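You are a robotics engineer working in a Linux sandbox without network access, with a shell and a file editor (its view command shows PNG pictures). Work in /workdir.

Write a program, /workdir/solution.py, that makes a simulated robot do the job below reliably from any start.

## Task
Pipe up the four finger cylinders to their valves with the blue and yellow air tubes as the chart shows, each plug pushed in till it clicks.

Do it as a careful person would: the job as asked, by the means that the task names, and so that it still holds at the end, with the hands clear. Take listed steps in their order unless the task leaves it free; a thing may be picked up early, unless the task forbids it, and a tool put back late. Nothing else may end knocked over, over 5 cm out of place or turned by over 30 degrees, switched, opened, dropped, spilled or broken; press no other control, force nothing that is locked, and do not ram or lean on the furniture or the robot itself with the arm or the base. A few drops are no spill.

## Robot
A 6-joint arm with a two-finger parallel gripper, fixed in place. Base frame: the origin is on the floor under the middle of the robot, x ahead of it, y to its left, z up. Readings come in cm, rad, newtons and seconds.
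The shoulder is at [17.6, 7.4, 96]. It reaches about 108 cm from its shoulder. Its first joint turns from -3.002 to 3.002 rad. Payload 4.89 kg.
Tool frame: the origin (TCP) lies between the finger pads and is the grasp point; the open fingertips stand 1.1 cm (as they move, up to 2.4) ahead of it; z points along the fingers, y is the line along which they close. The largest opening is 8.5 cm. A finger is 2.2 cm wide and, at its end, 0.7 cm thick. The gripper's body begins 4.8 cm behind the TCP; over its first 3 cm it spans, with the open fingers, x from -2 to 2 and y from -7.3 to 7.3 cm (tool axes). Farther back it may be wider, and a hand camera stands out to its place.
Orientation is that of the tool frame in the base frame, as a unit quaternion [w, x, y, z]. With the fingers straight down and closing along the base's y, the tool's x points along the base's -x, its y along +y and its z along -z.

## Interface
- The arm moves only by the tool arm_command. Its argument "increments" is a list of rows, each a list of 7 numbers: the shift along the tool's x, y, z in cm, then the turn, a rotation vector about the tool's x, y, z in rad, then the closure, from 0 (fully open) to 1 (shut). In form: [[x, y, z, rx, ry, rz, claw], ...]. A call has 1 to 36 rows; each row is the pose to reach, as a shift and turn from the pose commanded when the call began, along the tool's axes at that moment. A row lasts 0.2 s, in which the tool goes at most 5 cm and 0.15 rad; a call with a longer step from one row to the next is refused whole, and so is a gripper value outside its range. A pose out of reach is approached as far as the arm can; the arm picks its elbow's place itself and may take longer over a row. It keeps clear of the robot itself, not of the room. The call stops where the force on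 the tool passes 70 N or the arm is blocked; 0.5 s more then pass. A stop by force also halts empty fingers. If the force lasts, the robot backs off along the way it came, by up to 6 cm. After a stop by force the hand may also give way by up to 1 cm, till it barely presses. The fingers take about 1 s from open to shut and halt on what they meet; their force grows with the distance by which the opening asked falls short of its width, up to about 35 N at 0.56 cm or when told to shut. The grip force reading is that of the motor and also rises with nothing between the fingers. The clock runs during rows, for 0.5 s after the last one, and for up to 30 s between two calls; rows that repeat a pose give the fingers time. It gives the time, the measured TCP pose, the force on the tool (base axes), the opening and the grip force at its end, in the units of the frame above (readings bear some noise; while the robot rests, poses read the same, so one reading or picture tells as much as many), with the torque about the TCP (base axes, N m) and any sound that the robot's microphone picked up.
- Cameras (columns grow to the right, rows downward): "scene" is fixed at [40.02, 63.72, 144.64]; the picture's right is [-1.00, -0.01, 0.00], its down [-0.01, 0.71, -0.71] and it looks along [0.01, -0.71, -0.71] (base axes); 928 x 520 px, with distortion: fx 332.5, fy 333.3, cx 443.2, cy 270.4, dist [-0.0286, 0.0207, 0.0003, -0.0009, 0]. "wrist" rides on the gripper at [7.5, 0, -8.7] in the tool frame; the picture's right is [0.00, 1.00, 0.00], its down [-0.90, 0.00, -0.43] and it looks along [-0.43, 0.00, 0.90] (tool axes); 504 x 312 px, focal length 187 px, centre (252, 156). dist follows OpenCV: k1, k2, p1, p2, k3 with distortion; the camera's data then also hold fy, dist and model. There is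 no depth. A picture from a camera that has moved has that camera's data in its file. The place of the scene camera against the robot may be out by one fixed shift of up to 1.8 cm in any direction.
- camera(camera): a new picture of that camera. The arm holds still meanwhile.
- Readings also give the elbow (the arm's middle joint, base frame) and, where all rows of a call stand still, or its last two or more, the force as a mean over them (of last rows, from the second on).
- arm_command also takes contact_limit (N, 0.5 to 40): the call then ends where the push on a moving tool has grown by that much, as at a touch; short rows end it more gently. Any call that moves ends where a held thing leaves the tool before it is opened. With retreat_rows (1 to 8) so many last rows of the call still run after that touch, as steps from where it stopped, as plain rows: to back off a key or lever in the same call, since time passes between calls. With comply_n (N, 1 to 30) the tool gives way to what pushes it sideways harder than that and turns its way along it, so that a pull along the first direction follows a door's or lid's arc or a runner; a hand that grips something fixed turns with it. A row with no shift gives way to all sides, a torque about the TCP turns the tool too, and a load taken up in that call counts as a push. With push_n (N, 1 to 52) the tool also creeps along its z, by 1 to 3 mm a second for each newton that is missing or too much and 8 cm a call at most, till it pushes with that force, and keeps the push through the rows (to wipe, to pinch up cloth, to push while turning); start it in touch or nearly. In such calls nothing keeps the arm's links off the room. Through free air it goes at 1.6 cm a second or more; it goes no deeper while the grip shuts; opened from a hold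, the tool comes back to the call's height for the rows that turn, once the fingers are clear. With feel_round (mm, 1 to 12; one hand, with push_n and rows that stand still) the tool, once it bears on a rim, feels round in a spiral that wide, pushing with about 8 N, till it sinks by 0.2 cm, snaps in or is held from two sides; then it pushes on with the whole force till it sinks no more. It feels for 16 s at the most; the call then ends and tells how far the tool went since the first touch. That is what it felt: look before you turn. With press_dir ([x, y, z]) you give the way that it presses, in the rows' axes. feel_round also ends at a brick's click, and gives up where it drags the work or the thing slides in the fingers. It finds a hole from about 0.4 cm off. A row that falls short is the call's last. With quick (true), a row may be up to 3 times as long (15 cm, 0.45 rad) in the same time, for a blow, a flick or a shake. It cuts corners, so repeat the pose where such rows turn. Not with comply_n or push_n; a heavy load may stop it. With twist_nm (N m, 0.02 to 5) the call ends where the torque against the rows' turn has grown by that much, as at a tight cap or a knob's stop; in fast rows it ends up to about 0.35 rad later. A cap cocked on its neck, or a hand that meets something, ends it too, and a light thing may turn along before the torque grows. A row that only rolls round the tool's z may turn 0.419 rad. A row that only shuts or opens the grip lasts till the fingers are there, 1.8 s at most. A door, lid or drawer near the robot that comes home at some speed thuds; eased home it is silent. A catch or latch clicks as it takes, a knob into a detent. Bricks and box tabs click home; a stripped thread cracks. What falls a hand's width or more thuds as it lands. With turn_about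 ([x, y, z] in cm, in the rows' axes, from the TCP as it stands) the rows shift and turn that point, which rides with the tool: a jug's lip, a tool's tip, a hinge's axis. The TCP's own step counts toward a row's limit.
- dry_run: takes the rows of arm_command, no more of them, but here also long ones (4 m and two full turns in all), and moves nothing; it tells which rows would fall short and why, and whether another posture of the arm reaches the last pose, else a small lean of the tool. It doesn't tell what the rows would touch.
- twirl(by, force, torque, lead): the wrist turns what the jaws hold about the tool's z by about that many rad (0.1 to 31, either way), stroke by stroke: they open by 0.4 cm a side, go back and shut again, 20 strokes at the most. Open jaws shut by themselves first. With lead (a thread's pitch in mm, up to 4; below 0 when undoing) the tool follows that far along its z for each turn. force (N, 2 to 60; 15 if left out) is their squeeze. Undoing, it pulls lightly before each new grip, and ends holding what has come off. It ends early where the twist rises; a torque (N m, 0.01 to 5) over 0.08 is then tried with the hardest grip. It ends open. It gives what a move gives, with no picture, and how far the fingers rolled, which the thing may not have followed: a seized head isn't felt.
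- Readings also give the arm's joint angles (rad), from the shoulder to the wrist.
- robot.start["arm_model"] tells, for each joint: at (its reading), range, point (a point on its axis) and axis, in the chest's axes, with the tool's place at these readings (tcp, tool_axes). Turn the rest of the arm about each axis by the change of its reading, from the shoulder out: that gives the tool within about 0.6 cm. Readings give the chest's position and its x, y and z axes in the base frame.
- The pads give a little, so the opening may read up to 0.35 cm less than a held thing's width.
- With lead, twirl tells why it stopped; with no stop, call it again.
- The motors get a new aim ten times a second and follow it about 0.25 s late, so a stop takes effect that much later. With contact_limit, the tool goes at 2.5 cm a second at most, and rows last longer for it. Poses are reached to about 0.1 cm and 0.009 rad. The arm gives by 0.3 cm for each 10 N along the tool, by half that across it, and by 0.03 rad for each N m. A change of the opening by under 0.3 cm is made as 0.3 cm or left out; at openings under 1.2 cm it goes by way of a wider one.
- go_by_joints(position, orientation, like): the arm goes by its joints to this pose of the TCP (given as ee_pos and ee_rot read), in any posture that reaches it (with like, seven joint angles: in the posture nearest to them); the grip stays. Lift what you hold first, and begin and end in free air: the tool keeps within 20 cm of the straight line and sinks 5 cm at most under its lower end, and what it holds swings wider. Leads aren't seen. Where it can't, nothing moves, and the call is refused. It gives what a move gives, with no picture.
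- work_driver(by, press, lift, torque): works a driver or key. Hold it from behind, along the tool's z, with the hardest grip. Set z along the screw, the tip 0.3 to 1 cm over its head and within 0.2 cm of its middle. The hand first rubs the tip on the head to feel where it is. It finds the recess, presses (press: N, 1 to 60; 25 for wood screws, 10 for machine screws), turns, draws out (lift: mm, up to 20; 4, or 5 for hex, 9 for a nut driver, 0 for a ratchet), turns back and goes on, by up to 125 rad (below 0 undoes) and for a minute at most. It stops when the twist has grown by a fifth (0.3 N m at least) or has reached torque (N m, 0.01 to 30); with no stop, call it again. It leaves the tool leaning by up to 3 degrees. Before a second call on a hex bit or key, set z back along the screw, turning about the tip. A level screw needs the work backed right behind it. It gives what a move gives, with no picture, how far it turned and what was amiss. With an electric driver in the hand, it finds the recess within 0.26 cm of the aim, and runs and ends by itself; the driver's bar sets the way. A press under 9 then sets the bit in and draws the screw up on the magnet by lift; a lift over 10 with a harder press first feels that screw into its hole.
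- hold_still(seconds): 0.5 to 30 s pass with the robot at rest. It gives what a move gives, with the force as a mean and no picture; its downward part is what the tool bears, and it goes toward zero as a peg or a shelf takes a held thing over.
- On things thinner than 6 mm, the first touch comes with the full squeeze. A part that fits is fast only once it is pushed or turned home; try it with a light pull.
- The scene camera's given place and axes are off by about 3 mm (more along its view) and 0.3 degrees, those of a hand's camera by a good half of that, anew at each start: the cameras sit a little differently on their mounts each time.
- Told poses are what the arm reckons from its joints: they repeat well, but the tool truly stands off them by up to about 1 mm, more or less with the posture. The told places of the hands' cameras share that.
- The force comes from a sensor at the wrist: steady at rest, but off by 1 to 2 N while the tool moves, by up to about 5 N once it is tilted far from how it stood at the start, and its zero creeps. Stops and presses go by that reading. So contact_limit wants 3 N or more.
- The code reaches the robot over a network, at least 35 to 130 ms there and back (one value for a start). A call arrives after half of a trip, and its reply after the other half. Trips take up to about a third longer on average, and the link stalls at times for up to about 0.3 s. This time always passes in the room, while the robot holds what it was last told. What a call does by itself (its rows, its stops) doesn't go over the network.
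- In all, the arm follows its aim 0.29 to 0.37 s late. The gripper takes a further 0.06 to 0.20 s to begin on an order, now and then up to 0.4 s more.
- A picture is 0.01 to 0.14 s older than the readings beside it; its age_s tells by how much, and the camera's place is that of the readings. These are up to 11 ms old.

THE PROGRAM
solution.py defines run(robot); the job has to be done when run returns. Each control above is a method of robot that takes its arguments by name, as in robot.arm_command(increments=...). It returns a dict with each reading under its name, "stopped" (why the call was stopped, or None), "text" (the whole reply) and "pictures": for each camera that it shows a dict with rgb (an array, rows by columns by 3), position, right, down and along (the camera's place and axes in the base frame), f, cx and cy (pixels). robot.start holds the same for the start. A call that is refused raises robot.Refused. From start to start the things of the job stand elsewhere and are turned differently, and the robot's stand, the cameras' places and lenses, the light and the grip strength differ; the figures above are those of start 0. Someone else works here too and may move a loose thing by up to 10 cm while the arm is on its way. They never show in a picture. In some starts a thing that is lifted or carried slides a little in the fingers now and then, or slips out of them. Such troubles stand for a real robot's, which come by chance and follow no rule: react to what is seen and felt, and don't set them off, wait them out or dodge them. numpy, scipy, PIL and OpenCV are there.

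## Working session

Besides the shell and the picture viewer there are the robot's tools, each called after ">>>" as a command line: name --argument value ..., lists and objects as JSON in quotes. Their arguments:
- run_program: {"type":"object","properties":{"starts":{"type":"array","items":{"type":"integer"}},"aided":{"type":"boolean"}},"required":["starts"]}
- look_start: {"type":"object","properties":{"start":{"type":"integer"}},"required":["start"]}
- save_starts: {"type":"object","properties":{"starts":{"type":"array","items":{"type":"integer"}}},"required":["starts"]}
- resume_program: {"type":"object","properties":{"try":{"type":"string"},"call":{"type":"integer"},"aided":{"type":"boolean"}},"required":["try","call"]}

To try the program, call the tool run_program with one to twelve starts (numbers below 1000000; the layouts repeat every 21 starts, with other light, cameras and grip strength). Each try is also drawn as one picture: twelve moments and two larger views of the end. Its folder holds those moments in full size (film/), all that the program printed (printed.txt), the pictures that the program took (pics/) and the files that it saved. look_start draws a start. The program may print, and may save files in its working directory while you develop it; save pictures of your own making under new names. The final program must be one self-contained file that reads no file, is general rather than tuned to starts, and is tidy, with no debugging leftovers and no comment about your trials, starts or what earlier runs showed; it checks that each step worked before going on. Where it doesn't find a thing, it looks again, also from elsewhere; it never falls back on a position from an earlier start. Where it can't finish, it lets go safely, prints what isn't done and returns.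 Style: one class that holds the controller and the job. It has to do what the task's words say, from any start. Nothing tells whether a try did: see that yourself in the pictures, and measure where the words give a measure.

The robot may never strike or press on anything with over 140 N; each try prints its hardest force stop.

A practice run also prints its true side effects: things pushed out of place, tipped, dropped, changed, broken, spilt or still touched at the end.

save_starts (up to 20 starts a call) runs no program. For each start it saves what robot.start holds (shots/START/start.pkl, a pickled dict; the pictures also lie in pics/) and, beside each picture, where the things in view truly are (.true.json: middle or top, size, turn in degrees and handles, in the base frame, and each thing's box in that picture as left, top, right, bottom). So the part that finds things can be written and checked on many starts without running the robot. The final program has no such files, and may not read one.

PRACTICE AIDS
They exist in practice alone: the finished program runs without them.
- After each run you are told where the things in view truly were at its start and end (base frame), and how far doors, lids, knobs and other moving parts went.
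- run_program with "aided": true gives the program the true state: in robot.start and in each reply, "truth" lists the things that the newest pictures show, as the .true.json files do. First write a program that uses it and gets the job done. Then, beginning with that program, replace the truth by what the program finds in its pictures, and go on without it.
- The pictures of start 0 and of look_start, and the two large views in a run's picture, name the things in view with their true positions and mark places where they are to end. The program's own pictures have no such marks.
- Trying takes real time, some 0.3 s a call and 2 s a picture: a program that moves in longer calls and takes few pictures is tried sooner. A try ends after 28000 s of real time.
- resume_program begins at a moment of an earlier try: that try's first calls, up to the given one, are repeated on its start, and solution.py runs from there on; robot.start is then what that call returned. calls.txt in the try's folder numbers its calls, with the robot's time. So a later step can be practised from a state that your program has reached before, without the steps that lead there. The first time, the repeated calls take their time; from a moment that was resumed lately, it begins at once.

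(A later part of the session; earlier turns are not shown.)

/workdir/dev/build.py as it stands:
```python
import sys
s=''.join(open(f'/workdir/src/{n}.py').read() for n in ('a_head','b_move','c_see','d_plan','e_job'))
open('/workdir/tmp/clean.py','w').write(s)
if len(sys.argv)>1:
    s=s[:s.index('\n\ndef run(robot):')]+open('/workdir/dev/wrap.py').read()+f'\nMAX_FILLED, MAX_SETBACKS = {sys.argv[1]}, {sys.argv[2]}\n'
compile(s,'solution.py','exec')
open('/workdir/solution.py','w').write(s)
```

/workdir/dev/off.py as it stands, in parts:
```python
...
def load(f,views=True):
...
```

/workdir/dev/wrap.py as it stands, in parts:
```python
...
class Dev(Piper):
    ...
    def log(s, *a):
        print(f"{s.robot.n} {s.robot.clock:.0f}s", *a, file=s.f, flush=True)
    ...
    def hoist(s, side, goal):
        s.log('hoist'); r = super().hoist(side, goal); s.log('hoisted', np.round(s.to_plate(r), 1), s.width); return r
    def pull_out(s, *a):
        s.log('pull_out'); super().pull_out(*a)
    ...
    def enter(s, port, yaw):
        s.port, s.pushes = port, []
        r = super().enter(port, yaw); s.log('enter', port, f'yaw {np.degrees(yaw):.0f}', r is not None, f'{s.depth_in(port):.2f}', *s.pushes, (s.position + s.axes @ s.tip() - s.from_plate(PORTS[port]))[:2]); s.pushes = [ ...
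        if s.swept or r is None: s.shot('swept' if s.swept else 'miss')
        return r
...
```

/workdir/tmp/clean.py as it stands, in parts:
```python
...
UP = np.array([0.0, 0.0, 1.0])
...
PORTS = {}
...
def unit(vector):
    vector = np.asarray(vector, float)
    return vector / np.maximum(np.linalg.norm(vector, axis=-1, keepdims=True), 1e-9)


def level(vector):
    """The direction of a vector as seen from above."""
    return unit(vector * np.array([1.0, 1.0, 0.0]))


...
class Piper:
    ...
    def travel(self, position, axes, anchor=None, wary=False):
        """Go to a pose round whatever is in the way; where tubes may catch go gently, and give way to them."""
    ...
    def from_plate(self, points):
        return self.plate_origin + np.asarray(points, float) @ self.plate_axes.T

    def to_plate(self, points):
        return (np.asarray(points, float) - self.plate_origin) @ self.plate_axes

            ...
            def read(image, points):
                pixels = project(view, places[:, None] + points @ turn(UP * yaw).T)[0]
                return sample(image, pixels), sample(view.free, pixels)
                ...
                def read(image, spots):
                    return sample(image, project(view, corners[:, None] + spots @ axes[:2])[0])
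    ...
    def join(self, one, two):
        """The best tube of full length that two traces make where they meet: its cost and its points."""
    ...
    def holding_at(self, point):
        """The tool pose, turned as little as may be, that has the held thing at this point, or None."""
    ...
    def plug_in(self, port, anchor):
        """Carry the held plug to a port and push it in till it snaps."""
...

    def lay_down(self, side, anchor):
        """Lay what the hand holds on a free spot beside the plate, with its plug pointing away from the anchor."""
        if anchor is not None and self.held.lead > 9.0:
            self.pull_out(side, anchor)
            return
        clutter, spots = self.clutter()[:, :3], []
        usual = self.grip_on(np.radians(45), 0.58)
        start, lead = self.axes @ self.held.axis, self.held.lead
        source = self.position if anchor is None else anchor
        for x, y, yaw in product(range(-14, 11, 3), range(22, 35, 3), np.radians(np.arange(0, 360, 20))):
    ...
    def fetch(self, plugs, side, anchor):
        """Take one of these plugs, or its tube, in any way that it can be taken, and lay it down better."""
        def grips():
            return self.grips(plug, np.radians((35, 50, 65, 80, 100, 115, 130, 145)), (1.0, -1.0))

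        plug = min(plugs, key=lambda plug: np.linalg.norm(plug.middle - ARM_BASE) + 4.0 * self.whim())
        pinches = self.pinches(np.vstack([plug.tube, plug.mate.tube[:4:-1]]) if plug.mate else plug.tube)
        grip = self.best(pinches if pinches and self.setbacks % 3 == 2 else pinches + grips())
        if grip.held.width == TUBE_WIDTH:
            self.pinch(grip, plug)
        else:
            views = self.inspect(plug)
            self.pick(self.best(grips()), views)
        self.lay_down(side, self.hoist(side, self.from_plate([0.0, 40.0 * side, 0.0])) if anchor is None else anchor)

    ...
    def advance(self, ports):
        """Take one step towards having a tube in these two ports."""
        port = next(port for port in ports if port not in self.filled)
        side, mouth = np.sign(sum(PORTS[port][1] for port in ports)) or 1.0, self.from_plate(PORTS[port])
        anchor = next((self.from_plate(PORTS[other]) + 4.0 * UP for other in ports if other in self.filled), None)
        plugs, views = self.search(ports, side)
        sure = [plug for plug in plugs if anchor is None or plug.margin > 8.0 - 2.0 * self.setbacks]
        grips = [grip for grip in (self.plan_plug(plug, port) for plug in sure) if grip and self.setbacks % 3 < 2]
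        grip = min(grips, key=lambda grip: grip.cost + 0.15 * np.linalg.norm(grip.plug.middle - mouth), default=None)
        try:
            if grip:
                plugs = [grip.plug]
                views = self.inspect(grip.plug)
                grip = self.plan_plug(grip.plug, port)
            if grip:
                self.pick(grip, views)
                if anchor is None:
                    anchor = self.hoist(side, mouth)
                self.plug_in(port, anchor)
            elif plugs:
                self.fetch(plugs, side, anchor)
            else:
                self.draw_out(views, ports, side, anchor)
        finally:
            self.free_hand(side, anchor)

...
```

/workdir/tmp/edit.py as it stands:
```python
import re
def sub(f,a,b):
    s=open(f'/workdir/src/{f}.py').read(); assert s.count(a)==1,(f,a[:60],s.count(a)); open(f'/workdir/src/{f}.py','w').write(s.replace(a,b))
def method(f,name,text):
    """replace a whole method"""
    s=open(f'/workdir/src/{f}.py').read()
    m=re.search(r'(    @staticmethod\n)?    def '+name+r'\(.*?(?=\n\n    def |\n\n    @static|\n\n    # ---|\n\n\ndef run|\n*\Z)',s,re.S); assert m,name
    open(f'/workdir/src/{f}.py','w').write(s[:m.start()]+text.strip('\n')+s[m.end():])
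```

View /workdir/tmp/a.png

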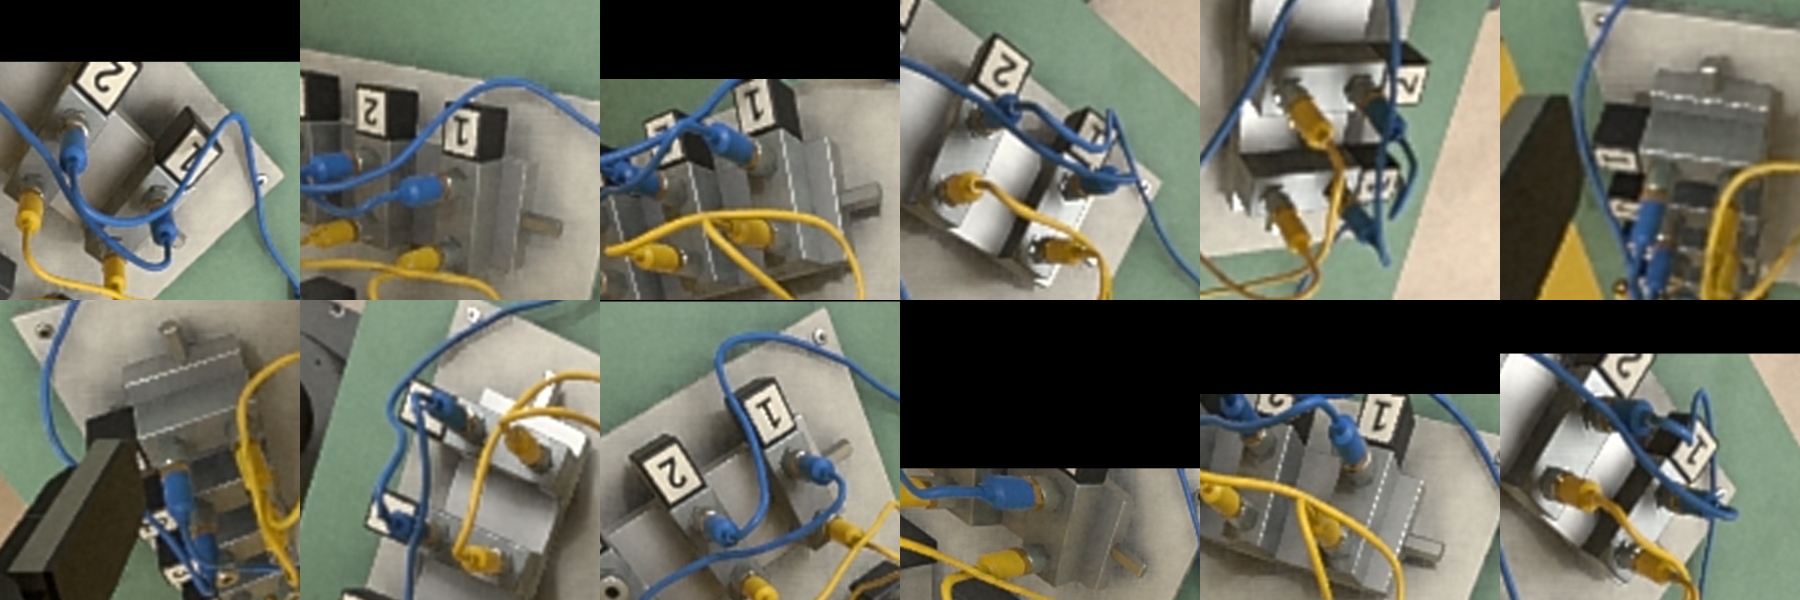

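```bash
cd /workdir; cat > tmp/hook.py <<'E'
import sys; sys.path.insert(0,'/workdir/dev')
from off import *
import re
n=0
for d in sorted(glob.glob('/workdir/runs/01[349]_start*')+glob.glob('/workdir/runs/020_start*')):
    L=open(d+'/log.txt').read().split('\n'); stock=None
    for i,l in enumerate(L):
        if ' SEARCH ' in l: ports=eval(l.split('SEARCH ')[1].split(' filled')[0])
        if ' stock ' in l: stock=int(l.split()[0])
        if ' pick ' in l:
            P,_,D=load(f'{d}/d_{stock:04d}_stock.pkl',False)
            s=[p for p in P.plugs if p.port in ports]
            if not s or not s[0].mate: continue
            n+=1
            t=np.vstack([s[0].tube,s[0].mate.tube[::-1]]); x,y,z=P.to_plate(t).T
            h=((x<-12.5)&(abs(y)<13)&(z<6.5))
            rest=[]
            for m in L[i+1:]:
                if 'SEARCH' in m: break
                if any(k in m for k in('SETBACK','stopped','push ','enter')): rest.append(' '.join(m.split()[2:])[:60])
            met=any('met something on' in r or 'SETBACK' in r for r in rest)
            if h.any() or met: print(d[-12:],l.split()[0],ports[0][0]+ports[0][1][0],h.sum(),P.to_plate(t[len(t)//2]).round(0),'|',' ; '.join(rest)[:150])
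print(n)
E
OMP_NUM_THREADS=1 python3 tmp/hook.py
```

```text
s/013_start0 142 1b 11 [-17.   9.   3.] | enter ('B', 'blue') yaw 240 True 0.88 f:0.88 [ 0.08 -0.06] ; push True 0:1.36
s/013_start1 214 Ay 0 [10. 16.  1.] | ! None stopped in row 7: the force on the tool changed by as ; ! None stopped in row 5: the force on the tool changed by as ; SETBACK (('A', 'yellow')
s/013_start1 420 Ay 0 [10. 16.  1.] | ! None stopped in row 6: the force on the tool changed by as ; ! None stopped in row 5: the force on the tool changed by as ; SETBACK (('A', 'yellow')
s/013_start1 445 Ay 0 [10. 16.  1.] | ! None stopped in row 6: the force on the tool changed by as ; ! None stopped in row 5: the force on the tool changed by as ; SETBACK (('A', 'yellow')
s/013_start1 626 4y 0 [-13. -16.   4.] | SETBACK (('4', 'yellow'), ('C', 'yellow')) the fingers did n
/013_start12 635 Dy 0 [ 16. -10.   2.] | ! None stopped in row 8: the force on the tool changed by as ; ! None stopped in row 6: the force on the tool changed by as ; SETBACK (('D', 'yellow')
/013_start12 667 Dy 0 [ 16. -13.   1.] | ! None stopped in row 10: the force on the tool changed by a ; SETBACK (('D', 'yellow'), ('3', 'yellow')) the hand met some
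/013_start12 722 Dy 0 [  8. -18.   1.] | ! None stopped in row 7: the force on the tool changed by as ; SETBACK (('D', 'yellow'), ('3', 'yellow')) the hand met some
/013_start12 755 Dy 0 [  8. -18.   1.] | ! None stopped in row 7: the force on the tool changed by as ; SETBACK (('D', 'yellow'), ('3', 'yellow')) the hand met some
/013_start14 237 Ay 0 [ 3.  1. 14.] | ! None stopped in row 6: the force on the tool changed by as ; enter ('2', 'yellow') yaw 0 True 0.36 f:0.36 [-0.14 0.14] ; ! None stopped in row 6: th
/013_start16 531 Dy 0 [15. -8.  2.] | ! None stopped in row 9: the force on the tool changed by as ; SETBACK (('D', 'yellow'), ('3', 'yellow')) the hand met some
/013_start16 564 Dy 0 [ 11. -18.   1.] | ! None stopped in row 7: the force on the tool changed by as ; SETBACK (('D', 'yellow'), ('3', 'yellow')) the hand met some
/013_start16 628 Dy 0 [ 10. -18.   1.] | ! None stopped in row 7: the force on the tool changed by as ; SETBACK (('D', 'yellow'), ('3', 'yellow')) the hand met some
/013_start16 663 Dy 0 [  8. -18.   1.] | ! None stopped in row 7: the force on the tool changed by as ; ! None stopped in row 5: the force on the tool changed by as ; SETBACK (('D', 'yellow')
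/013_start16 720 Dy 0 [ 10. -18.   1.] | ! None stopped in row 7: the force on the tool changed by as ; SETBACK (('D', 'yellow'), ('3', 'yellow')) the hand met some
/013_start16 754 Dy 0 [  8. -19.   0.] | ! None stopped in row 7: the force on the tool changed by as ; SETBACK (('D', 'yellow'), ('3', 'yellow')) the hand met some
/013_start16 892 Dy 0 [  9. -18.   1.] | ! None stopped in row 8: the force on the tool changed by as ; SETBACK (('D', 'yellow'), ('3', 'yellow')) the hand met some
/013_start16 931 Dy 0 [  8. -18.   1.] | ! None stopped in row 7: the force on the tool changed by as ; SETBACK (('D', 'yellow'), ('3', 'yellow')) the hand met some
/013_start16 994 Dy 0 [  9. -18.   1.] | ! None stopped in row 7: the force on the tool changed by as ; SETBACK (('D', 'yellow'), ('3', 'yellow')) the hand met some
/013_start16 1027 Dy 0 [  9. -17.   1.] | ! None stopped in row 8: the force on the tool changed by as ; SETBACK (('D', 'yellow'), ('3', 'yellow')) the hand met some
/013_start16 1093 Dy 0 [  7. -19.   1.] | ! None stopped in row 7: the force on the tool changed by as ; SETBACK (('D', 'yellow'), ('3', 'yellow')) the hand met some
/013_start16 1126 Dy 0 [  9. -18.   1.] | ! None stopped in row 7: the force on the tool changed by as ; SETBACK (('D', 'yellow'), ('3', 'yellow')) the hand met some
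/013_start19 386 4y 0 [  3. -20.  12.] | enter ('C', 'yellow') yaw 105 True 0.75 f:0.75 [ 0.45 -0.49] ; push False 0:0.76 0:0.76 3:0.73 -7:0.78 3:0.77 7:0.70 -3:0.7 ; enter ('C', 'yellow') ya
/013_start19 664 Dy 0 [ 15. -13.   2.] | ! None stopped in row 7: the force on the tool changed by as ; ! None stopped in row 4: the force on the tool changed by as ; SETBACK (('D', 'yellow')
/013_start19 697 Dy 0 [ 14. -14.   1.] | ! None stopped in row 6: the force on the tool changed by as ; ! None stopped in row 3: the force on the tool changed by as ; SETBACK (('D', 'yellow')
/013_start19 732 Dy 0 [ 16. -12.   1.] | ! None stopped in row 9: the force on the tool changed by as ; SETBACK (('D', 'yellow'), ('3', 'yellow')) the hand met some
/013_start19 776 Dy 0 [  8. -18.   1.] | ! None stopped in row 7: the force on the tool changed by as ; SETBACK (('D', 'yellow'), ('3', 'yellow')) the hand met some
/013_start19 806 Dy 0 [  9. -18.   1.] | ! None stopped in row 6: the force on the tool changed by as ; SETBACK (('D', 'yellow'), ('3', 'yellow')) the hand met some
/013_start19 865 Dy 0 [  7. -18.   1.] | ! None stopped in row 6: the force on the tool changed by as ; ! None stopped in row 4: the force on the tool changed by as ; SETBACK (('D', 'yellow')
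/013_start19 898 Dy 0 [  9. -19.   1.] | ! None stopped in row 8: the force on the tool changed by as ; ! None stopped in row 6: the force on the tool changed by as ; SETBACK (('D', 'yellow')
/013_start19 1078 Dy 0 [  9. -19.   1.] | ! None stopped in row 6: the force on the tool changed by as ; SETBACK (('D', 'yellow'), ('3', 'yellow')) the hand met some
/013_start19 1135 Dy 0 [  8. -20.   1.] | ! None stopped in row 6: the force on the tool changed by as ; SETBACK (('D', 'yellow'), ('3', 'yellow')) the hand met some
/013_start20 599 4b 0 [ -5. -14.   2.] | enter ('C', 'blue') yaw 90 True 0.72 f:0.72 [0.12 0.05] ; push False 0:0.80 0:0.80 3:1.02 -7:1.05 3:1.06 7:1.14 -3:1.1 ; enter ('C', 'blue') yaw 90 Tr
/013_start20 863 Dy 0 [ 14. -18.   1.] | enter ('3', 'yellow') yaw 0 True 0.50 [0.01 0.04] ; push False 0:0.89 0:0.90 3:0.98 -7:1.03 3:1.12 7:1.28 -3:1.3 ; enter ('3', 'yellow') yaw 0 True 0.
/013_start20 995 Dy 0 [  8. -23.   4.] | enter ('3', 'yellow') yaw 0 True 0.48 [0. 0.04] ; push False 0:0.94 0:0.99 3:1.17 -7:1.33 3:1.47 7:1.58 -3:1.6 ; enter ('3', 'yellow') yaw 0 True 0.87
/013_start20 1099 Dy 0 [ 10. -22.   4.] | enter ('3', 'yellow') yaw 0 True 0.46 [0.03 0.03] ; push False 0:0.77 0:0.95 3:1.08 -7:1.24 3:1.37 7:1.73 ; enter ('3', 'yellow') yaw 0 True 0.93 [ 0.
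/013_start20 1216 Dy 0 [  5. -23.   5.] | enter ('3', 'yellow') yaw 15 True 0.96 f:0.96 [ 0.07 -0. ] ; push False 0:1.18 0:1.20 3:1.26 -7:1.26 3:1.29 7:1.34 -3:1.3 ; enter ('3', 'yellow') yaw 
/013_start20 1588 Dy 0 [  7. -24.  13.] | SETBACK (('D', 'yellow'), ('3', 'yellow')) the fingers did n
s/013_start3 219 1b 9 [-20.  10.   4.] | enter ('B', 'blue') yaw 240 True 0.44 f:0.44 [0.02 0.09] ; push True 0:0.95
s/013_start4 145 1b 10 [-19.  10.   2.] | enter ('B', 'blue') yaw 240 True 0.45 [0.07 0.01] ; push True 0:0.95 0:1.33
s/013_start4 561 Dy 0 [ 15. -12.   2.] | ! None stopped in row 10: the force on the tool changed by a ; ! None stopped in row 4: the force on the tool changed by as ; SETBACK (('D', 'yellow')
s/013_start4 592 Dy 0 [ 11. -15.   2.] | ! None stopped in row 9: the force on the tool changed by as ; ! thud stopped in row 2: the held thing left the tool; the c ; SETBACK (('D', 'yellow')
s/013_start4 655 Dy 0 [  8. -17.   3.] | ! None stopped in row 7: the force on the tool changed by as ; SETBACK (('D', 'yellow'), ('3', 'yellow')) the hand met some
s/013_start4 688 Dy 0 [ 10. -17.   3.] | ! None stopped in row 7: the force on the tool changed by as ; SETBACK (('D', 'yellow'), ('3', 'yellow')) the hand met some
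s/013_start4 743 Dy 0 [ 10. -18.   1.] | ! None stopped in row 7: the force on the tool changed by as ; SETBACK (('D', 'yellow'), ('3', 'yellow')) the hand met some
s/013_start4 776 Dy 0 [  9. -19.   1.] | ! None stopped in row 7: the force on the tool changed by as ; ! None stopped in row 5: the force on the tool changed by as ; SETBACK (('D', 'yellow')
s/013_start4 937 Dy 0 [ 11. -17.   1.] | ! None stopped in row 8: the force on the tool changed by as ; SETBACK (('D', 'yellow'), ('3', 'yellow')) the hand met some
s/013_start4 971 Dy 0 [  9. -19.   1.] | ! None stopped in row 8: the force on the tool changed by as ; SETBACK (('D', 'yellow'), ('3', 'yellow')) the hand met some
s/013_start4 1026 Dy 0 [  9. -19.   2.] | ! None stopped in row 7: the force on the tool changed by as ; SETBACK (('D', 'yellow'), ('3', 'yellow')) the hand met some
s/013_start4 1060 Dy 0 [  8. -19.   0.] | ! None stopped in row 8: the force on the tool changed by as ; SETBACK (('D', 'yellow'), ('3', 'yellow')) the hand met some
s/013_start4 1128 Dy 0 [  7. -20.   2.] | ! None stopped in row 7: the force on the tool changed by as ; SETBACK (('D', 'yellow'), ('3', 'yellow')) the hand met some
s/013_start4 1162 Dy 0 [ 10. -18.   2.] | ! None stopped in row 7: the force on the tool changed by as ; ! None stopped in row 5: the force on the tool changed by as ; SETBACK (('D', 'yellow')
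s/013_start9 142 1b 0 [-17.  20.  20.] | enter ('B', 'blue') yaw 240 True 0.69 f:0.69 [-0.15 -0.37] ; push False 0:0.77 0:0.78 3:0.87 -7:0.88 3:0.94 7:0.97 -3:0.9 ; enter ('B', 'blue') yaw 24
s/013_start9 232 1b 0 [-6. 19. 15.] | SETBACK (('1', 'blue'), ('B', 'blue')) the plug is no longer
/014_start22 140 1b 3 [-12.  13.   2.] | enter ('B', 'blue') yaw 240 True 0.43 [0.14 0.01] ; push True 0:1.15
/014_start22 376 4y 0 [ -7. -21.  11.] | SETBACK (('4', 'yellow'), ('C', 'yellow')) the fingers did n
/014_start27 224 2y 6 [-14.  12.   5.] | enter ('A', 'yellow') yaw 255 True 0.62 [-0.01 0.02] ; push True 0:1.30
/014_start28 306 2b 6 [-16.  12.   4.] | enter ('A', 'blue') yaw 285 True 0.92 f:0.92 [ 0.17 -0.03] ; push True 0:1.39
/014_start28 656 3b 8 [-17. -11.   7.] | enter ('D', 'blue') yaw 75 True 0.87 f:0.87 [0.22 0.12] ; push True 0:1.38
/014_start31 307 2b 2 [-14.  13.   5.] | enter ('A', 'blue') yaw 270 True 0.59 [ 0.08 -0.04] ; push True 0:1.04 0:1.47
/014_start33 145 1b 4 [-12.  13.   2.] | enter ('B', 'blue') yaw 240 True 0.50 [ 0.07 -0.05] ; push True 0:1.22
/014_start33 292 2b 3 [-15.  13.   5.] | enter ('A', 'blue') yaw 270 True 0.51 [ 0.06 -0.03] ; push True 0:0.94 0:0.97 3:1.34
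/014_start35 546 4b 4 [-13. -13.   3.] | enter ('C', 'blue') yaw 105 True 0.74 f:0.74 [ 0.23 -0.05] ; push True 0:1.25
/014_start35 822 3b 3 [-14. -13.  13.] | enter ('D', 'blue') yaw 75 True 0.70 f:0.70 [ 0.24 -0.09] ; push True 0:1.11
/014_start37 142 1b 5 [-14.  13.   2.] | enter ('B', 'blue') yaw 240 True 0.84 f:0.84 [ 0.06 -0.14] ; push True 0:0.97 0:1.35
/014_start40 144 1b 6 [-13.  13.   2.] | enter ('B', 'blue') yaw 240 True 0.56 [ 0.09 -0.04] ; push True 0:1.31
/014_start40 373 4y 0 [  3. -20.  12.] | enter ('C', 'yellow') yaw 105 True 0.49 f:0.49 [ 0.1 -0.53] ; push False 0:1.12 0:1.62 3:2.32 ; enter ('C', 'yellow') yaw 105 True 0.93 [-0. -0.02] ; 
/014_start41 548 3y 1 [-12. -12.   5.] | enter ('D', 'yellow') yaw 75 True 0.63 f:0.63 [0.07 0.44] ; push True 0:0.77 0:0.81 3:0.92 -7:1.37
/014_start41 633 3b 5 [-14. -12.   4.] | enter ('D', 'blue') yaw 75 True 0.68 [ 0. -0.] ; push True 0:0.96 0:0.98 3:1.55
019_start105 807 3b 13 [-13.  -3.   6.] | enter ('D', 'blue') yaw 60 True 0.53 [ 0.05 -0.01] ; push True 0:1.15
019_start107 300 2b 6 [-16.  12.   4.] | enter ('A', 'blue') yaw 300 True 0.57 [ 0.07 -0.03] ; push True 0:1.00 0:1.45
019_start107 625 3b 0 [-15. -13.   7.] | enter ('D', 'blue') yaw 60 True 0.85 f:0.85 [0.1 0.03] ; push False 0:1.06 0:1.18 3:1.14 -7:1.15 3:1.16 7:1.17 -3:1.2 ; enter ('D', 'blue') yaw 60 Tru
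019_start107 745 3b 5 [-17. -13.   4.] | enter ('D', 'blue') yaw 60 True 0.60 [ 0.04 -0.08] ; push True 0:0.96 0:1.37
019_start108 205 1b 6 [-13.  13.   2.] | enter ('B', 'blue') yaw 240 True 0.84 f:0.84 [ 0.16 -0. ] ; push True 0:1.33
019_start108 308 2y 0 [-3. 11.  6.] | SETBACK (('2', 'yellow'), ('A', 'yellow')) the fingers did n
019_start108 727 4y 0 [  2. -20.  10.] | enter ('C', 'yellow') yaw 105 False 0.01 f:0.01 [0.02 0.3 ] ; enter ('C', 'yellow') yaw 105 False -0.00 f:-0.00 [-0.15 0.5 ; SETBACK (('4', 'yellow'),
019_start108 849 4b 4 [-13. -13.   3.] | enter ('C', 'blue') yaw 225 True 0.83 f:0.83 [ 0.22 -0.04] ; push True 0:1.32
019_start108 1014 3b 5 [-15. -12.   4.] | enter ('D', 'blue') yaw 105 True 0.86 f:0.86 [0.12 0.15] ; push True 0:1.33
019_start114 234 2y 5 [-14.  12.   5.] | enter ('A', 'yellow') yaw 255 True 0.72 f:0.72 [-0.16 -0.01] ; push True 0:1.22
019_start114 311 2b 3 [-14.  12.   5.] | enter ('A', 'blue') yaw 300 True 0.84 f:0.84 [ 0.18 -0.04] ; push False 0:1.10 0:1.13 3:1.17 -7:1.19 3:1.21 3:1.27 -7:1.2 ; enter ('A', 'blue') yaw 30
019_start114 489 4b 1 [-14. -13.   3.] | enter ('C', 'blue') yaw 120 True 0.92 f:0.92 [0.13 0.12] ; push True 0:1.41
019_start114 658 3b 8 [-17. -12.   3.] | enter ('D', 'blue') yaw 90 True 0.87 f:0.87 [0.16 0.1 ] ; push True 0:1.37
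019_start120 69 1y 0 [-9. 11.  5.] | ! None stopped in row 6: the force on the tool changed by as ; ! None stopped in row 4: the force on the tool changed by as ; enter ('B', 'yellow') ya
019_start120 705 3b 6 [-17. -12.   3.] | enter ('D', 'blue') yaw 60 True 0.55 [ 0.05 -0.02] ; push True 0:0.90 0:1.26
/019_start20 662 3b 6 [-14. -12.   3.] | enter ('D', 'blue') yaw 75 True 0.60 [0.08 0.03] ; push True 0:1.30
/019_start27 226 2y 5 [-14.  12.   5.] | enter ('A', 'yellow') yaw 255 True 0.54 [-0.03 -0.03] ; push True 0:1.22
/019_start28 305 2b 6 [-16.  12.   4.] | enter ('A', 'blue') yaw 300 True 0.54 [0.1 0.01] ; push True 0:1.39
/019_start28 657 3b 4 [-16. -12.   5.] | enter ('D', 'blue') yaw 75 True 0.50 [0.11 0.05] ; push True 0:1.23
/019_start34 66 1y 0 [ 5. 13.  7.] | enter ('B', 'yellow') yaw 240 False 0.24 f:0.24 [-0.18 -0.32 ; enter ('B', 'yellow') yaw 240 True 0.91 f:0.91 [0.28 0.45] ; push False 0:0.92 0:0.92 3
/019_start34 724 3b 2 [-15. -12.   6.] | enter ('D', 'blue') yaw 90 True 1.03 f:1.03 [ 0.17 -0.08] ; push True 0:1.15 0:1.16 3:1.64
020_start105 622 3y 0 [ -4. -15.  12.] | enter ('D', 'yellow') yaw 60 False 0.20 f:0.20 [0.01 0.12] ; enter ('D', 'yellow') yaw 60 False 0.18 f:0.18 [-0.02 0.18] ; SETBACK (('3', 'yellow'), (
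020_start107 302 2b 9 [-17.  10.   3.] | ! None stopped in row 13: the force on the tool changed by a ; SETBACK (('2', 'blue'), ('A', 'blue')) the hand met somethin
020_start107 335 2b 11 [-18.  12.   1.] | ! None stopped in row 12: the force on the tool changed by a ; SETBACK (('2', 'blue'), ('A', 'blue')) the hand met somethin
020_start107 393 2b 12 [-17.  12.   1.] | ! None stopped in row 11: the force on the tool changed by a ; SETBACK (('2', 'blue'), ('A', 'blue')) the hand met somethin
020_start107 831 3b 5 [-16. -12.   5.] | enter ('D', 'blue') yaw 90 True 0.58 [0.03 0.01] ; push True 0:1.27
020_start107 869 2b 12 [-15.  13.   1.] | ! None stopped in row 17: the force on the tool changed by a ; SETBACK (('2', 'blue'), ('A', 'blue')) the hand met somethin
020_start107 902 2b 14 [-17.  11.   2.] | enter ('A', 'blue') yaw 300 True 0.66 [ 0.1 -0.04] ; push True 0:1.05 0:1.50
020_start108 209 1b 5 [-13.  13.   2.] | enter ('B', 'blue') yaw 240 True 0.53 [ 0.1 -0. ] ; push True 0:1.28
020_start108 296 2y 0 [-3. 11.  7.] | enter ('A', 'yellow') yaw 270 False 0.06 f:0.06 [0.1 0.11] ; enter ('A', 'yellow') yaw 270 False 0.20 f:0.20 [ 0.07 -0.19 ; SETBACK (('2', 'yellow'), 
020_start108 640 4b 3 [-13. -13.   3.] | enter ('C', 'blue') yaw 105 True 0.81 f:0.81 [0.09 0.06] ; push True 0:1.36
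020_start108 798 3b 5 [-15. -12.   4.] | enter ('D', 'blue') yaw 60 True 0.43 [ 0.13 -0.01] ; push True 0:0.86 0:1.26
020_start109 146 1b 4 [-14.  13.   2.] | enter ('B', 'blue') yaw 240 True 0.62 [ 0.12 -0.03] ; push True 0:1.33
020_start114 311 2b 9 [-17.  11.   3.] | ! None stopped in row 13: the force on the tool changed by a ; SETBACK (('2', 'blue'), ('A', 'blue')) the hand met somethin
020_start114 343 2b 11 [-17.  13.   2.] | ! None stopped in row 12: the force on the tool changed by a ; SETBACK (('2', 'blue'), ('A', 'blue')) the hand met somethin
020_start114 399 2b 10 [-17.  13.   2.] | ! None stopped in row 12: the force on the tool changed by a ; SETBACK (('2', 'blue'), ('A', 'blue')) the hand met somethin
020_start114 431 2b 12 [-16.  12.   2.] | ! None stopped in row 12: the force on the tool changed by a ; SETBACK (('2', 'blue'), ('A', 'blue')) the hand met somethin
020_start114 488 2b 12 [-16.  12.   1.] | ! None stopped in row 12: the force on the tool changed by a ; SETBACK (('2', 'blue'), ('A', 'blue')) the hand met somethin
020_start114 519 2b 13 [-17.  12.   1.] | ! None stopped in row 12: the force on the tool changed by a ; SETBACK (('2', 'blue'), ('A', 'blue')) the hand met somethin
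020_start114 872 3b 4 [-16. -12.   5.] | enter ('D', 'blue') yaw 90 True 1.01 f:1.01 [0.13 0.31] ; push True 0:1.08 0:1.47
020_start114 913 2b 13 [-17.  12.   2.] | ! None stopped in row 12: the force on the tool changed by a ; SETBACK (('2', 'blue'), ('A', 'blue')) the hand met somethin
020_start114 944 2b 12 [-18.  12.   2.] | ! None stopped in row 12: the force on the tool changed by a ; SETBACK (('2', 'blue'), ('A', 'blue')) the hand met somethin
020_start114 1001 2b 12 [-17.  12.   1.] | ! None stopped in row 12: the force on the tool changed by a ; SETBACK (('2', 'blue'), ('A', 'blue')) the hand met somethin
020_start114 1034 2b 12 [-17.  12.   1.] | ! None stopped in row 12: the force on the tool changed by a ; SETBACK (('2', 'blue'), ('A', 'blue')) the hand met somethin
020_start120 67 1y 0 [ 4. 18. 11.] | enter ('B', 'yellow') yaw 240 True 0.91 [-0.01 -0.01] ; push False 0:1.49 0:1.49 3:1.46 -7:1.55 3:1.52 3:1.47 -7:1.5 ; enter ('B', 'yellow') yaw 240 T
020_start120 128 1y 0 [-10.  22.  14.] | SETBACK (('1', 'yellow'), ('B', 'yellow')) the plug is no lo
020_start120 263 1b 7 [-13.  13.   2.] | enter ('B', 'blue') yaw 240 True 0.50 [ 0. -0.02] ; push True 0:1.19 0:1.38
020_start120 736 3b 6 [-16. -12.   3.] | enter ('D', 'blue') yaw 60 True 0.42 [0. 0.] ; push True 0:0.84 0:1.26
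/020_start20 229 2y 2 [-13.  12.   4.] | enter ('A', 'yellow') yaw 255 True 0.41 [-0. -0.04] ; push True 0:1.18
/020_start27 219 2y 5 [-14.  12.   5.] | enter ('A', 'yellow') yaw 255 True 0.41 [-0.02 -0.02] ; push True 0:1.24
/020_start27 446 4b 4 [-13. -13.   3.] | enter ('C', 'blue') yaw 120 True 0.80 f:0.80 [0.13 0.08] ; push True 0:1.34
/020_start28 300 2b 4 [-16.  12.   5.] | enter ('A', 'blue') yaw 300 True 0.51 [ 0.07 -0.03] ; push True 0:0.93 0:1.35
/020_start28 651 3b 3 [-17. -10.  10.] | enter ('D', 'blue') yaw 75 True 0.95 f:0.95 [0.32 0.15] ; push True 0:1.03 0:1.16 3:1.40
/020_start31 302 2b 8 [-19.  11.   3.] | enter ('A', 'blue') yaw 300 True 1.06 f:1.06 [0.12 0.05] ; push True 0:1.10 0:1.12 3:1.57
/020_start31 463 4b 1 [-13. -14.   3.] | enter ('C', 'blue') yaw 120 True 0.88 f:0.88 [-0.02 -0.09] ; push True 0:1.39
/020_start34 151 1b 9 [-14.  11.   2.] | enter ('B', 'blue') yaw 240 True 0.41 [ 0.08 -0. ] ; push True 0:0.89 0:1.27
454
```

```bash
cd /workdir; awk '$1>=393 && $1<=540' runs/020_start107/log.txt | cut -c1-200; echo; awk '$1>=280 && $1<=330' runs/020_start108/log.txt | cut -c1-200;  echo; awk '$1>=610 && $1<=775' runs/020_start105/log.txt | cut -c1-200
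```

```text
393 987s refit b[-10.4  27.8   0.7]y134p2 0.89 0.89 n2 t3.1 err[-0.    0.17  0.15] tilt 88/90
393 987s pick b[-10.4  27.8   0.6]y134p0 slant 40 cost 1.60 z [-0.53  0.55 -0.64] held [-0.21  0.    2.83]
395 990s refit b[-10.4  27.8   0.7]y134p1 0.89 0.88 n3 t2.9 err[-0.01  0.16  0.13] tilt 89/90
400 997s hold 1.44 err[-0.03  0.11 -0.04] tilt 90/90
400 997s SWEEP ('A', 'blue') [0.13 0.67 3.05] [ 0.72 -0.39  0.58] yaw 300 | 4 [2.7 1.9] [ 1.1 -1. ] | 4 [ 0.4 -2.5] [2.1 0.7] | 4 [0.1 3.3] [-1.5  0.4] | 4 [-2.3 -1. ] [-0.5  2.2]
401 1004s   ! None stopped in row 11: the force on the tool changed by as much  F [ 0.9 -0.3  0.9] [-0.1 18.3 12.6]
404 1012s rise
405 1016s SETBACK (('2', 'blue'), ('A', 'blue')) the hand met something on its way
405 1016s SEARCH (('2', 'blue'), ('A', 'blue')) filled 7
418 1036s stock 6 4s 2b>9m33 7:y[  6.2 -23.5   0.6]y88p-0f0.86>8m33 8:y[  2.2 -22.8   0.6]y88p-0f0.86>7m33 9:b[-0.3  9.4  1.7]y-54p-27f0.77>2bm33
418 1036s fetch b[-0.3  9.4  1.7]y-54p-27
418 1036s pinch [-18.6   6.4   6.6] cost 1.53 lying False lead 27 z [ 0.46  0.03 -0.89]
427 1069s pinched 0.28 [-18.65   6.38   8.06]
427 1069s lay_down
427 1069s pull_out
427 1069s lay_down
427 1069s pull_out
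429 1075s rise
430 1081s SETBACK (('2', 'blue'), ('A', 'blue')) the tube can't be drawn away from the plate
430 1081s SEARCH (('2', 'blue'), ('A', 'blue')) filled 7
443 1103s stock 6 3s 2b>7m42 7:b[-0.3  9.5  1.8]y-55p-27f0.81>2bm42
443 1103s fetch b[-0.3  9.5  1.8]y-55p-27
443 1103s pinch [-18.8   7.1   6. ] cost 1.65 lying False lead 25 z [ 0.02 -0.01 -1.  ]
451 1132s pinched 0.28 [-18.78   7.16   7.43]
451 1132s lay_down
451 1132s pull_out
451 1132s lay_down
451 1132s pull_out
453 1138s rise
454 1144s SETBACK (('2', 'blue'), ('A', 'blue')) the tube can't be drawn away from the plate
454 1144s SEARCH (('2', 'blue'), ('A', 'blue')) filled 7
466 1160s stock 6 6s 2b>10m44 7:y[-14.1 -22.4   0.6]y73p-0f0.84>8m3 8:y[-13.8 -16.9   6.5]y71p-7f0.79>7m3 9:y[  6.3 -18.8   8.3]y93p15f0.72>11m19 10:b[-0.5  9.6  1.7]y-55p-22f0.80>2bm44 11:y[  2.3 -22
466 1160s fetch b[-0.5  9.6  1.7]y-55p-22
466 1160s pinch [-5.8 13.8  4.5] cost 1.46 lying False lead 6 z [ 0.66 -0.45 -0.6 ]
473 1191s pinched 0.28 [-5.72 13.77  5.98]
473 1191s lay_down
475 1204s laid x[-14.   24.9   0.6]y60p-0
477 1209s rise
478 1218s SEARCH (('2', 'blue'), ('A', 'blue')) filled 7
490 1234s stock 6 5s 2b>7m50 7:b[-9.5 27.9  0.6]y13p0f0.84>2bm50
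490 1234s fetch b[-9.5 27.9  0.6]y13p0
490 1234s pinch [-12.7  26.9   2.6] cost 0.63 lying False lead 4 z [-0.38 -0.6  -0.7 ]
496 1255s pinched 0.28 [-12.78  26.8    4.07]
496 1255s lay_down
498 1264s laid x[-8.  25.   0.7]y80p0
500 1270s rise
501 1279s SEARCH (('4', 'yellow'), ('C', 'yellow')) filled 7
513 1295s stock 6 6s 2b>-m0 7:y[  6.3 -23.8   0.6]y94p0f0.87>8m51 8:y[  2.2 -22.9   0.6]y93p0f0.86>7m51 9:y[-18.1 -21.    0.6]y73p-0f0.83>10m46 10:y[-14.1 -22.3   0.6]y72p-0f0.83>9m46 11:b[ 14.4 -28.8
513 1295s fetch y[  6.3 -23.8   0.6]y94p0 y[  2.2 -22.9   0.6]y93p0 y[-18.1 -21.    0.6]y73p-0 y[-14.1 -22.3   0.6]y72p-0
513 1295s pinch [-19.1 -24.1   2.6] cost 0.24 lying True lead 4 z [ 0.01 -0.   -1.  ]
517 1320s   ! None stopped in row 11: the force on the tool changed by as much  F [-0.2 -0.7  1.5] [-19.1 -24.1   2.3]
520 1324s pinched 0.24 [-19.1  -24.09   3.82]
520 1324s hoist
523 1351s hoisted [-12.  -27.    0.7] 0.24
523 1351s lay_down
525 1365s laid x[  1.  -31.    0.5]y-20p-0
527 1371s rise
528 1378s SEARCH (('4', 'yellow'), ('C', 'yellow')) filled 7

290 738s stock 6 7s 1b>-m0 Bb>-m0 2y>5m24 5:y[-9.  22.   0.7]y102p-0f0.73>2ym24
296 762s refit y[-9.  22.   0.7]y101p-4 0.78 0.73 n2 t4.2 
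296 762s pick y[-9.  22.   0.7]y101p-0 slant 70 cost 3.15 z [-0.05  0.34 -0.94] held [0.71 0.   2.64]
298 766s refit y[-9.  21.9  0.7]y101p-4 0.78 0.80 n3 t2.8 
303 772s hold 1.4 
305 786s hold 1.4 
309 807s enter ('A', 'yellow') yaw 270 False 0.06 f:0.06 [0.1  0.11]
314 811s hold 1.4 
318 833s enter ('A', 'yellow') yaw 270 False 0.20 f:0.20 [ 0.07 -0.19]
321 835s lay_down
323 850s laid x[-5.1 28.   0.9]y80p-0
325 856s rise
326 863s SETBACK (('2', 'yellow'), ('A', 'yellow')) the plug did not snap home
326 863s SEARCH (('2', 'yellow'), ('A', 'yellow')) filled 5

614 1651s stock 6 7s 3y>13m19 13:y[ -4.1 -21.5   0.7]y-128p-0f0.67>3ym19 14:b[ 20.7 -16.5   0.7]y67p0f0.88>-m0
622 1691s refit y[ -4.1 -21.4   0.7]y-130p-6 0.83 0.87 n2 t2.5 
622 1691s pick y[ -4.1 -21.4   0.7]y-130p-6 slant 70 cost 2.95 z [-0.15 -0.19 -0.97] held [0.75 0.   2.52]
626 1711s refit y[ -4.1 -21.5   0.7]y-130p-6 0.81 0.78 n3 t2.0 
631 1718s hold 1.39 
633 1729s hold 1.39 
638 1737s enter ('D', 'yellow') yaw 60 False 0.20 f:0.20 [0.01 0.12]
643 1741s hold 1.39 
647 1753s enter ('D', 'yellow') yaw 60 False 0.18 f:0.18 [-0.02  0.18]
650 1756s lay_down
652 1769s laid x[-11.  -28.    0.9]y-100p0
654 1775s rise
655 1782s SETBACK (('3', 'yellow'), ('D', 'yellow')) the plug did not snap home
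655 1782s SEARCH (('3', 'yellow'), ('D', 'yellow')) filled 13
667 1799s stock 6 8s 1b>-m0 Bb>-m0 3y>13m23 13:y[ -8.2 -21.7   0.8]y-155p-10f0.76>3ym23 14:b[ 20.7 -16.5   0.7]y65p0f0.87>15m54 15:b[ 24.5 -18.3   0.7]y66p0f0.87>14m54
674 1836s refit y[ -8.3 -21.7   0.8]y-155p-12 0.86 0.90 n2 t2.4 
674 1836s pick y[ -8.3 -21.7   0.8]y-155p-12 slant 52 cost 1.33 z [-0.47 -0.04 -0.88] held [0.25 0.   2.78]
678 1859s refit y[ -8.3 -21.7   0.8]y-155p-12 0.85 0.82 n3 t1.5 
683 1866s hold 1.49 
685 1878s hold 1.49 
688 1887s enter ('D', 'yellow') yaw 60 True 0.62 f:0.62 [0.02 0.24]
693 1897s   ! snap None F [-1.1  2.5 19. ] [  6.9 -14.5   9.3]
693 1897s push True 0:0.84 0:0.86 3:0.90 -7:1.38
697 1904s rise
698 1911s SEARCH (('3', 'blue'), ('D', 'blue')) filled 14
710 1929s stock 6 6s 14:b[ 20.6 -16.5   0.7]y64p-0f0.88>15m54 15:b[ 24.4 -18.3   0.7]y63p-0f0.89>14m54
710 1929s fetch b[ 20.6 -16.5   0.7]y64p-0 b[ 24.4 -18.3   0.7]y63p-0
710 1929s pinch [ 13.1 -33.1   2.8] cost 1.93 lying True lead 19 z [ 0.64 -0.31 -0.71]
714 1950s   ! None stopped in row 12: the force on the tool changed by as much  F [ 1.5 -1.2  0.1] [ 13.1 -33.1   2.5]
717 1954s pinched 0.26 [ 13.1  -33.11   3.9 ]
717 1954s hoist
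720 1989s hoisted [-12.  -27.    0.7] 0.26
720 1989s lay_down
720 1989s pull_out
723 2005s rise
724 2012s SEARCH (('3', 'blue'), ('D', 'blue')) filled 14
736 2025s stock 6 7s 14:b[-13.9 -31.1   0.7]y137p-0f0.90>15m51 15:b[-11.7 -30.7   0.7]y121p-0f0.88>14m51
736 2025s fetch b[-13.9 -31.1   0.7]y137p-0 b[-11.7 -30.7   0.7]y121p-0
736 2025s pinch [ -8.6 -36.6   3.1] cost 0.39 lying False lead 9 z [ 0.18 -0.08 -0.98]
742 2044s pinched 0.26 [ -8.56 -36.67   4.45]
742 2044s hoist
745 2072s hoisted [-12.  -27.    0.7] 0.26
745 2072s lay_down
745 2072s pull_out
748 2090s rise
749 2093s SEARCH (('3', 'blue'), ('D', 'blue')) filled 14
761 2108s stock 6 3s 
768 2122s stock 9 5s 14:b[ -0.4 -45.    0.7]y136p-0f0.90>15m53 15:b[  0.1 -42.3   0.7]y126p-0f0.90>14m53
768 2122s fetch b[ -0.4 -45.    0.7]y136p-0 b[  0.1 -42.3   0.7]y126p-0
768 2122s pinch [  3.8 -46.8   3. ] cost 1.00 lying True lead 6 z [ 0.38 -0.19 -0.91]
771 2135s   ! None stopped in row 10: the force on the tool changed by as much  F [ 2.2 -0.4  1.2] [  3.8 -46.8   3. ]
774 2139s pinched 0.26 [  3.81 -46.84   4.41]
774 2139s hoist
```

```bash
cd /workdir; cat > tmp/e_hook.py <<'E'
import sys; sys.path.insert(0,'/workdir/tmp')
from edit import *
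sub('e_job','''                    anchor = self.hoist(side, mouth)
                self.plug_in(port, anchor)
''','''                    anchor = self.hoist(side, mouth)
                else:
                    self.unhook(grip.plug, anchor)
                self.plug_in(port, anchor)
''')
sub('e_job','''    def lay_down(self, side, anchor):
''','''    def unhook(self, plug, anchor):
        """Lift the held plug out over its tube where that lies before a valve's coil, and after a setback."""
        x, y, z = self.to_plate(np.vstack([plug.tube, plug.mate.tube]) if plug.mate else plug.tube).T
        if self.setbacks % 2 or ((x < -15.0) & (np.abs(y) < 11.5) & (z < 5.0)).any():
            pose = self.holding_at(anchor + 22.0 * unit(UP + level(plug.tube[-1] - anchor)))
            if pose:
                self.travel(*pose, anchor)

    def lay_down(self, side, anchor):
''')
sub('e_job','plug.mate.tube[:4:-1]','plug.mate.tube[:13:-1]')
E
python3 tmp/e_hook.py
python3 - <<'E'
s=open('/workdir/dev/wrap.py').read()
s=s.replace('''    def pull_out(s, *a):''','''    def unhook(s, *a):
        n = s.robot.n; super().unhook(*a)
        if s.robot.n > n: s.log('UNHOOKED', np.round(s.to_plate(s.position), 1), s.force)
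    def pull_out(s, *a):''')
s=s.replace("s.log('enter', port, f'yaw {np.degrees(yaw):.0f}', r is not None,","s.log('enter', port, f'yaw {np.degrees(yaw):.0f}', r is not None,").replace("s.from_plate(PORTS[port]))[:2]); s.pushes = []","s.from_plate(PORTS[port]))[:2], 'rest', r and r[0]); s.pushes = []")
open('/workdir/dev/wrap.py','w').write(s)
E
python3 dev/build.py; python3 tmp/lint.py | tail -2; python3 dev/build.py 16 14
```

```text
1672 lines; over120: 0 max 120
attr never read {None}
```

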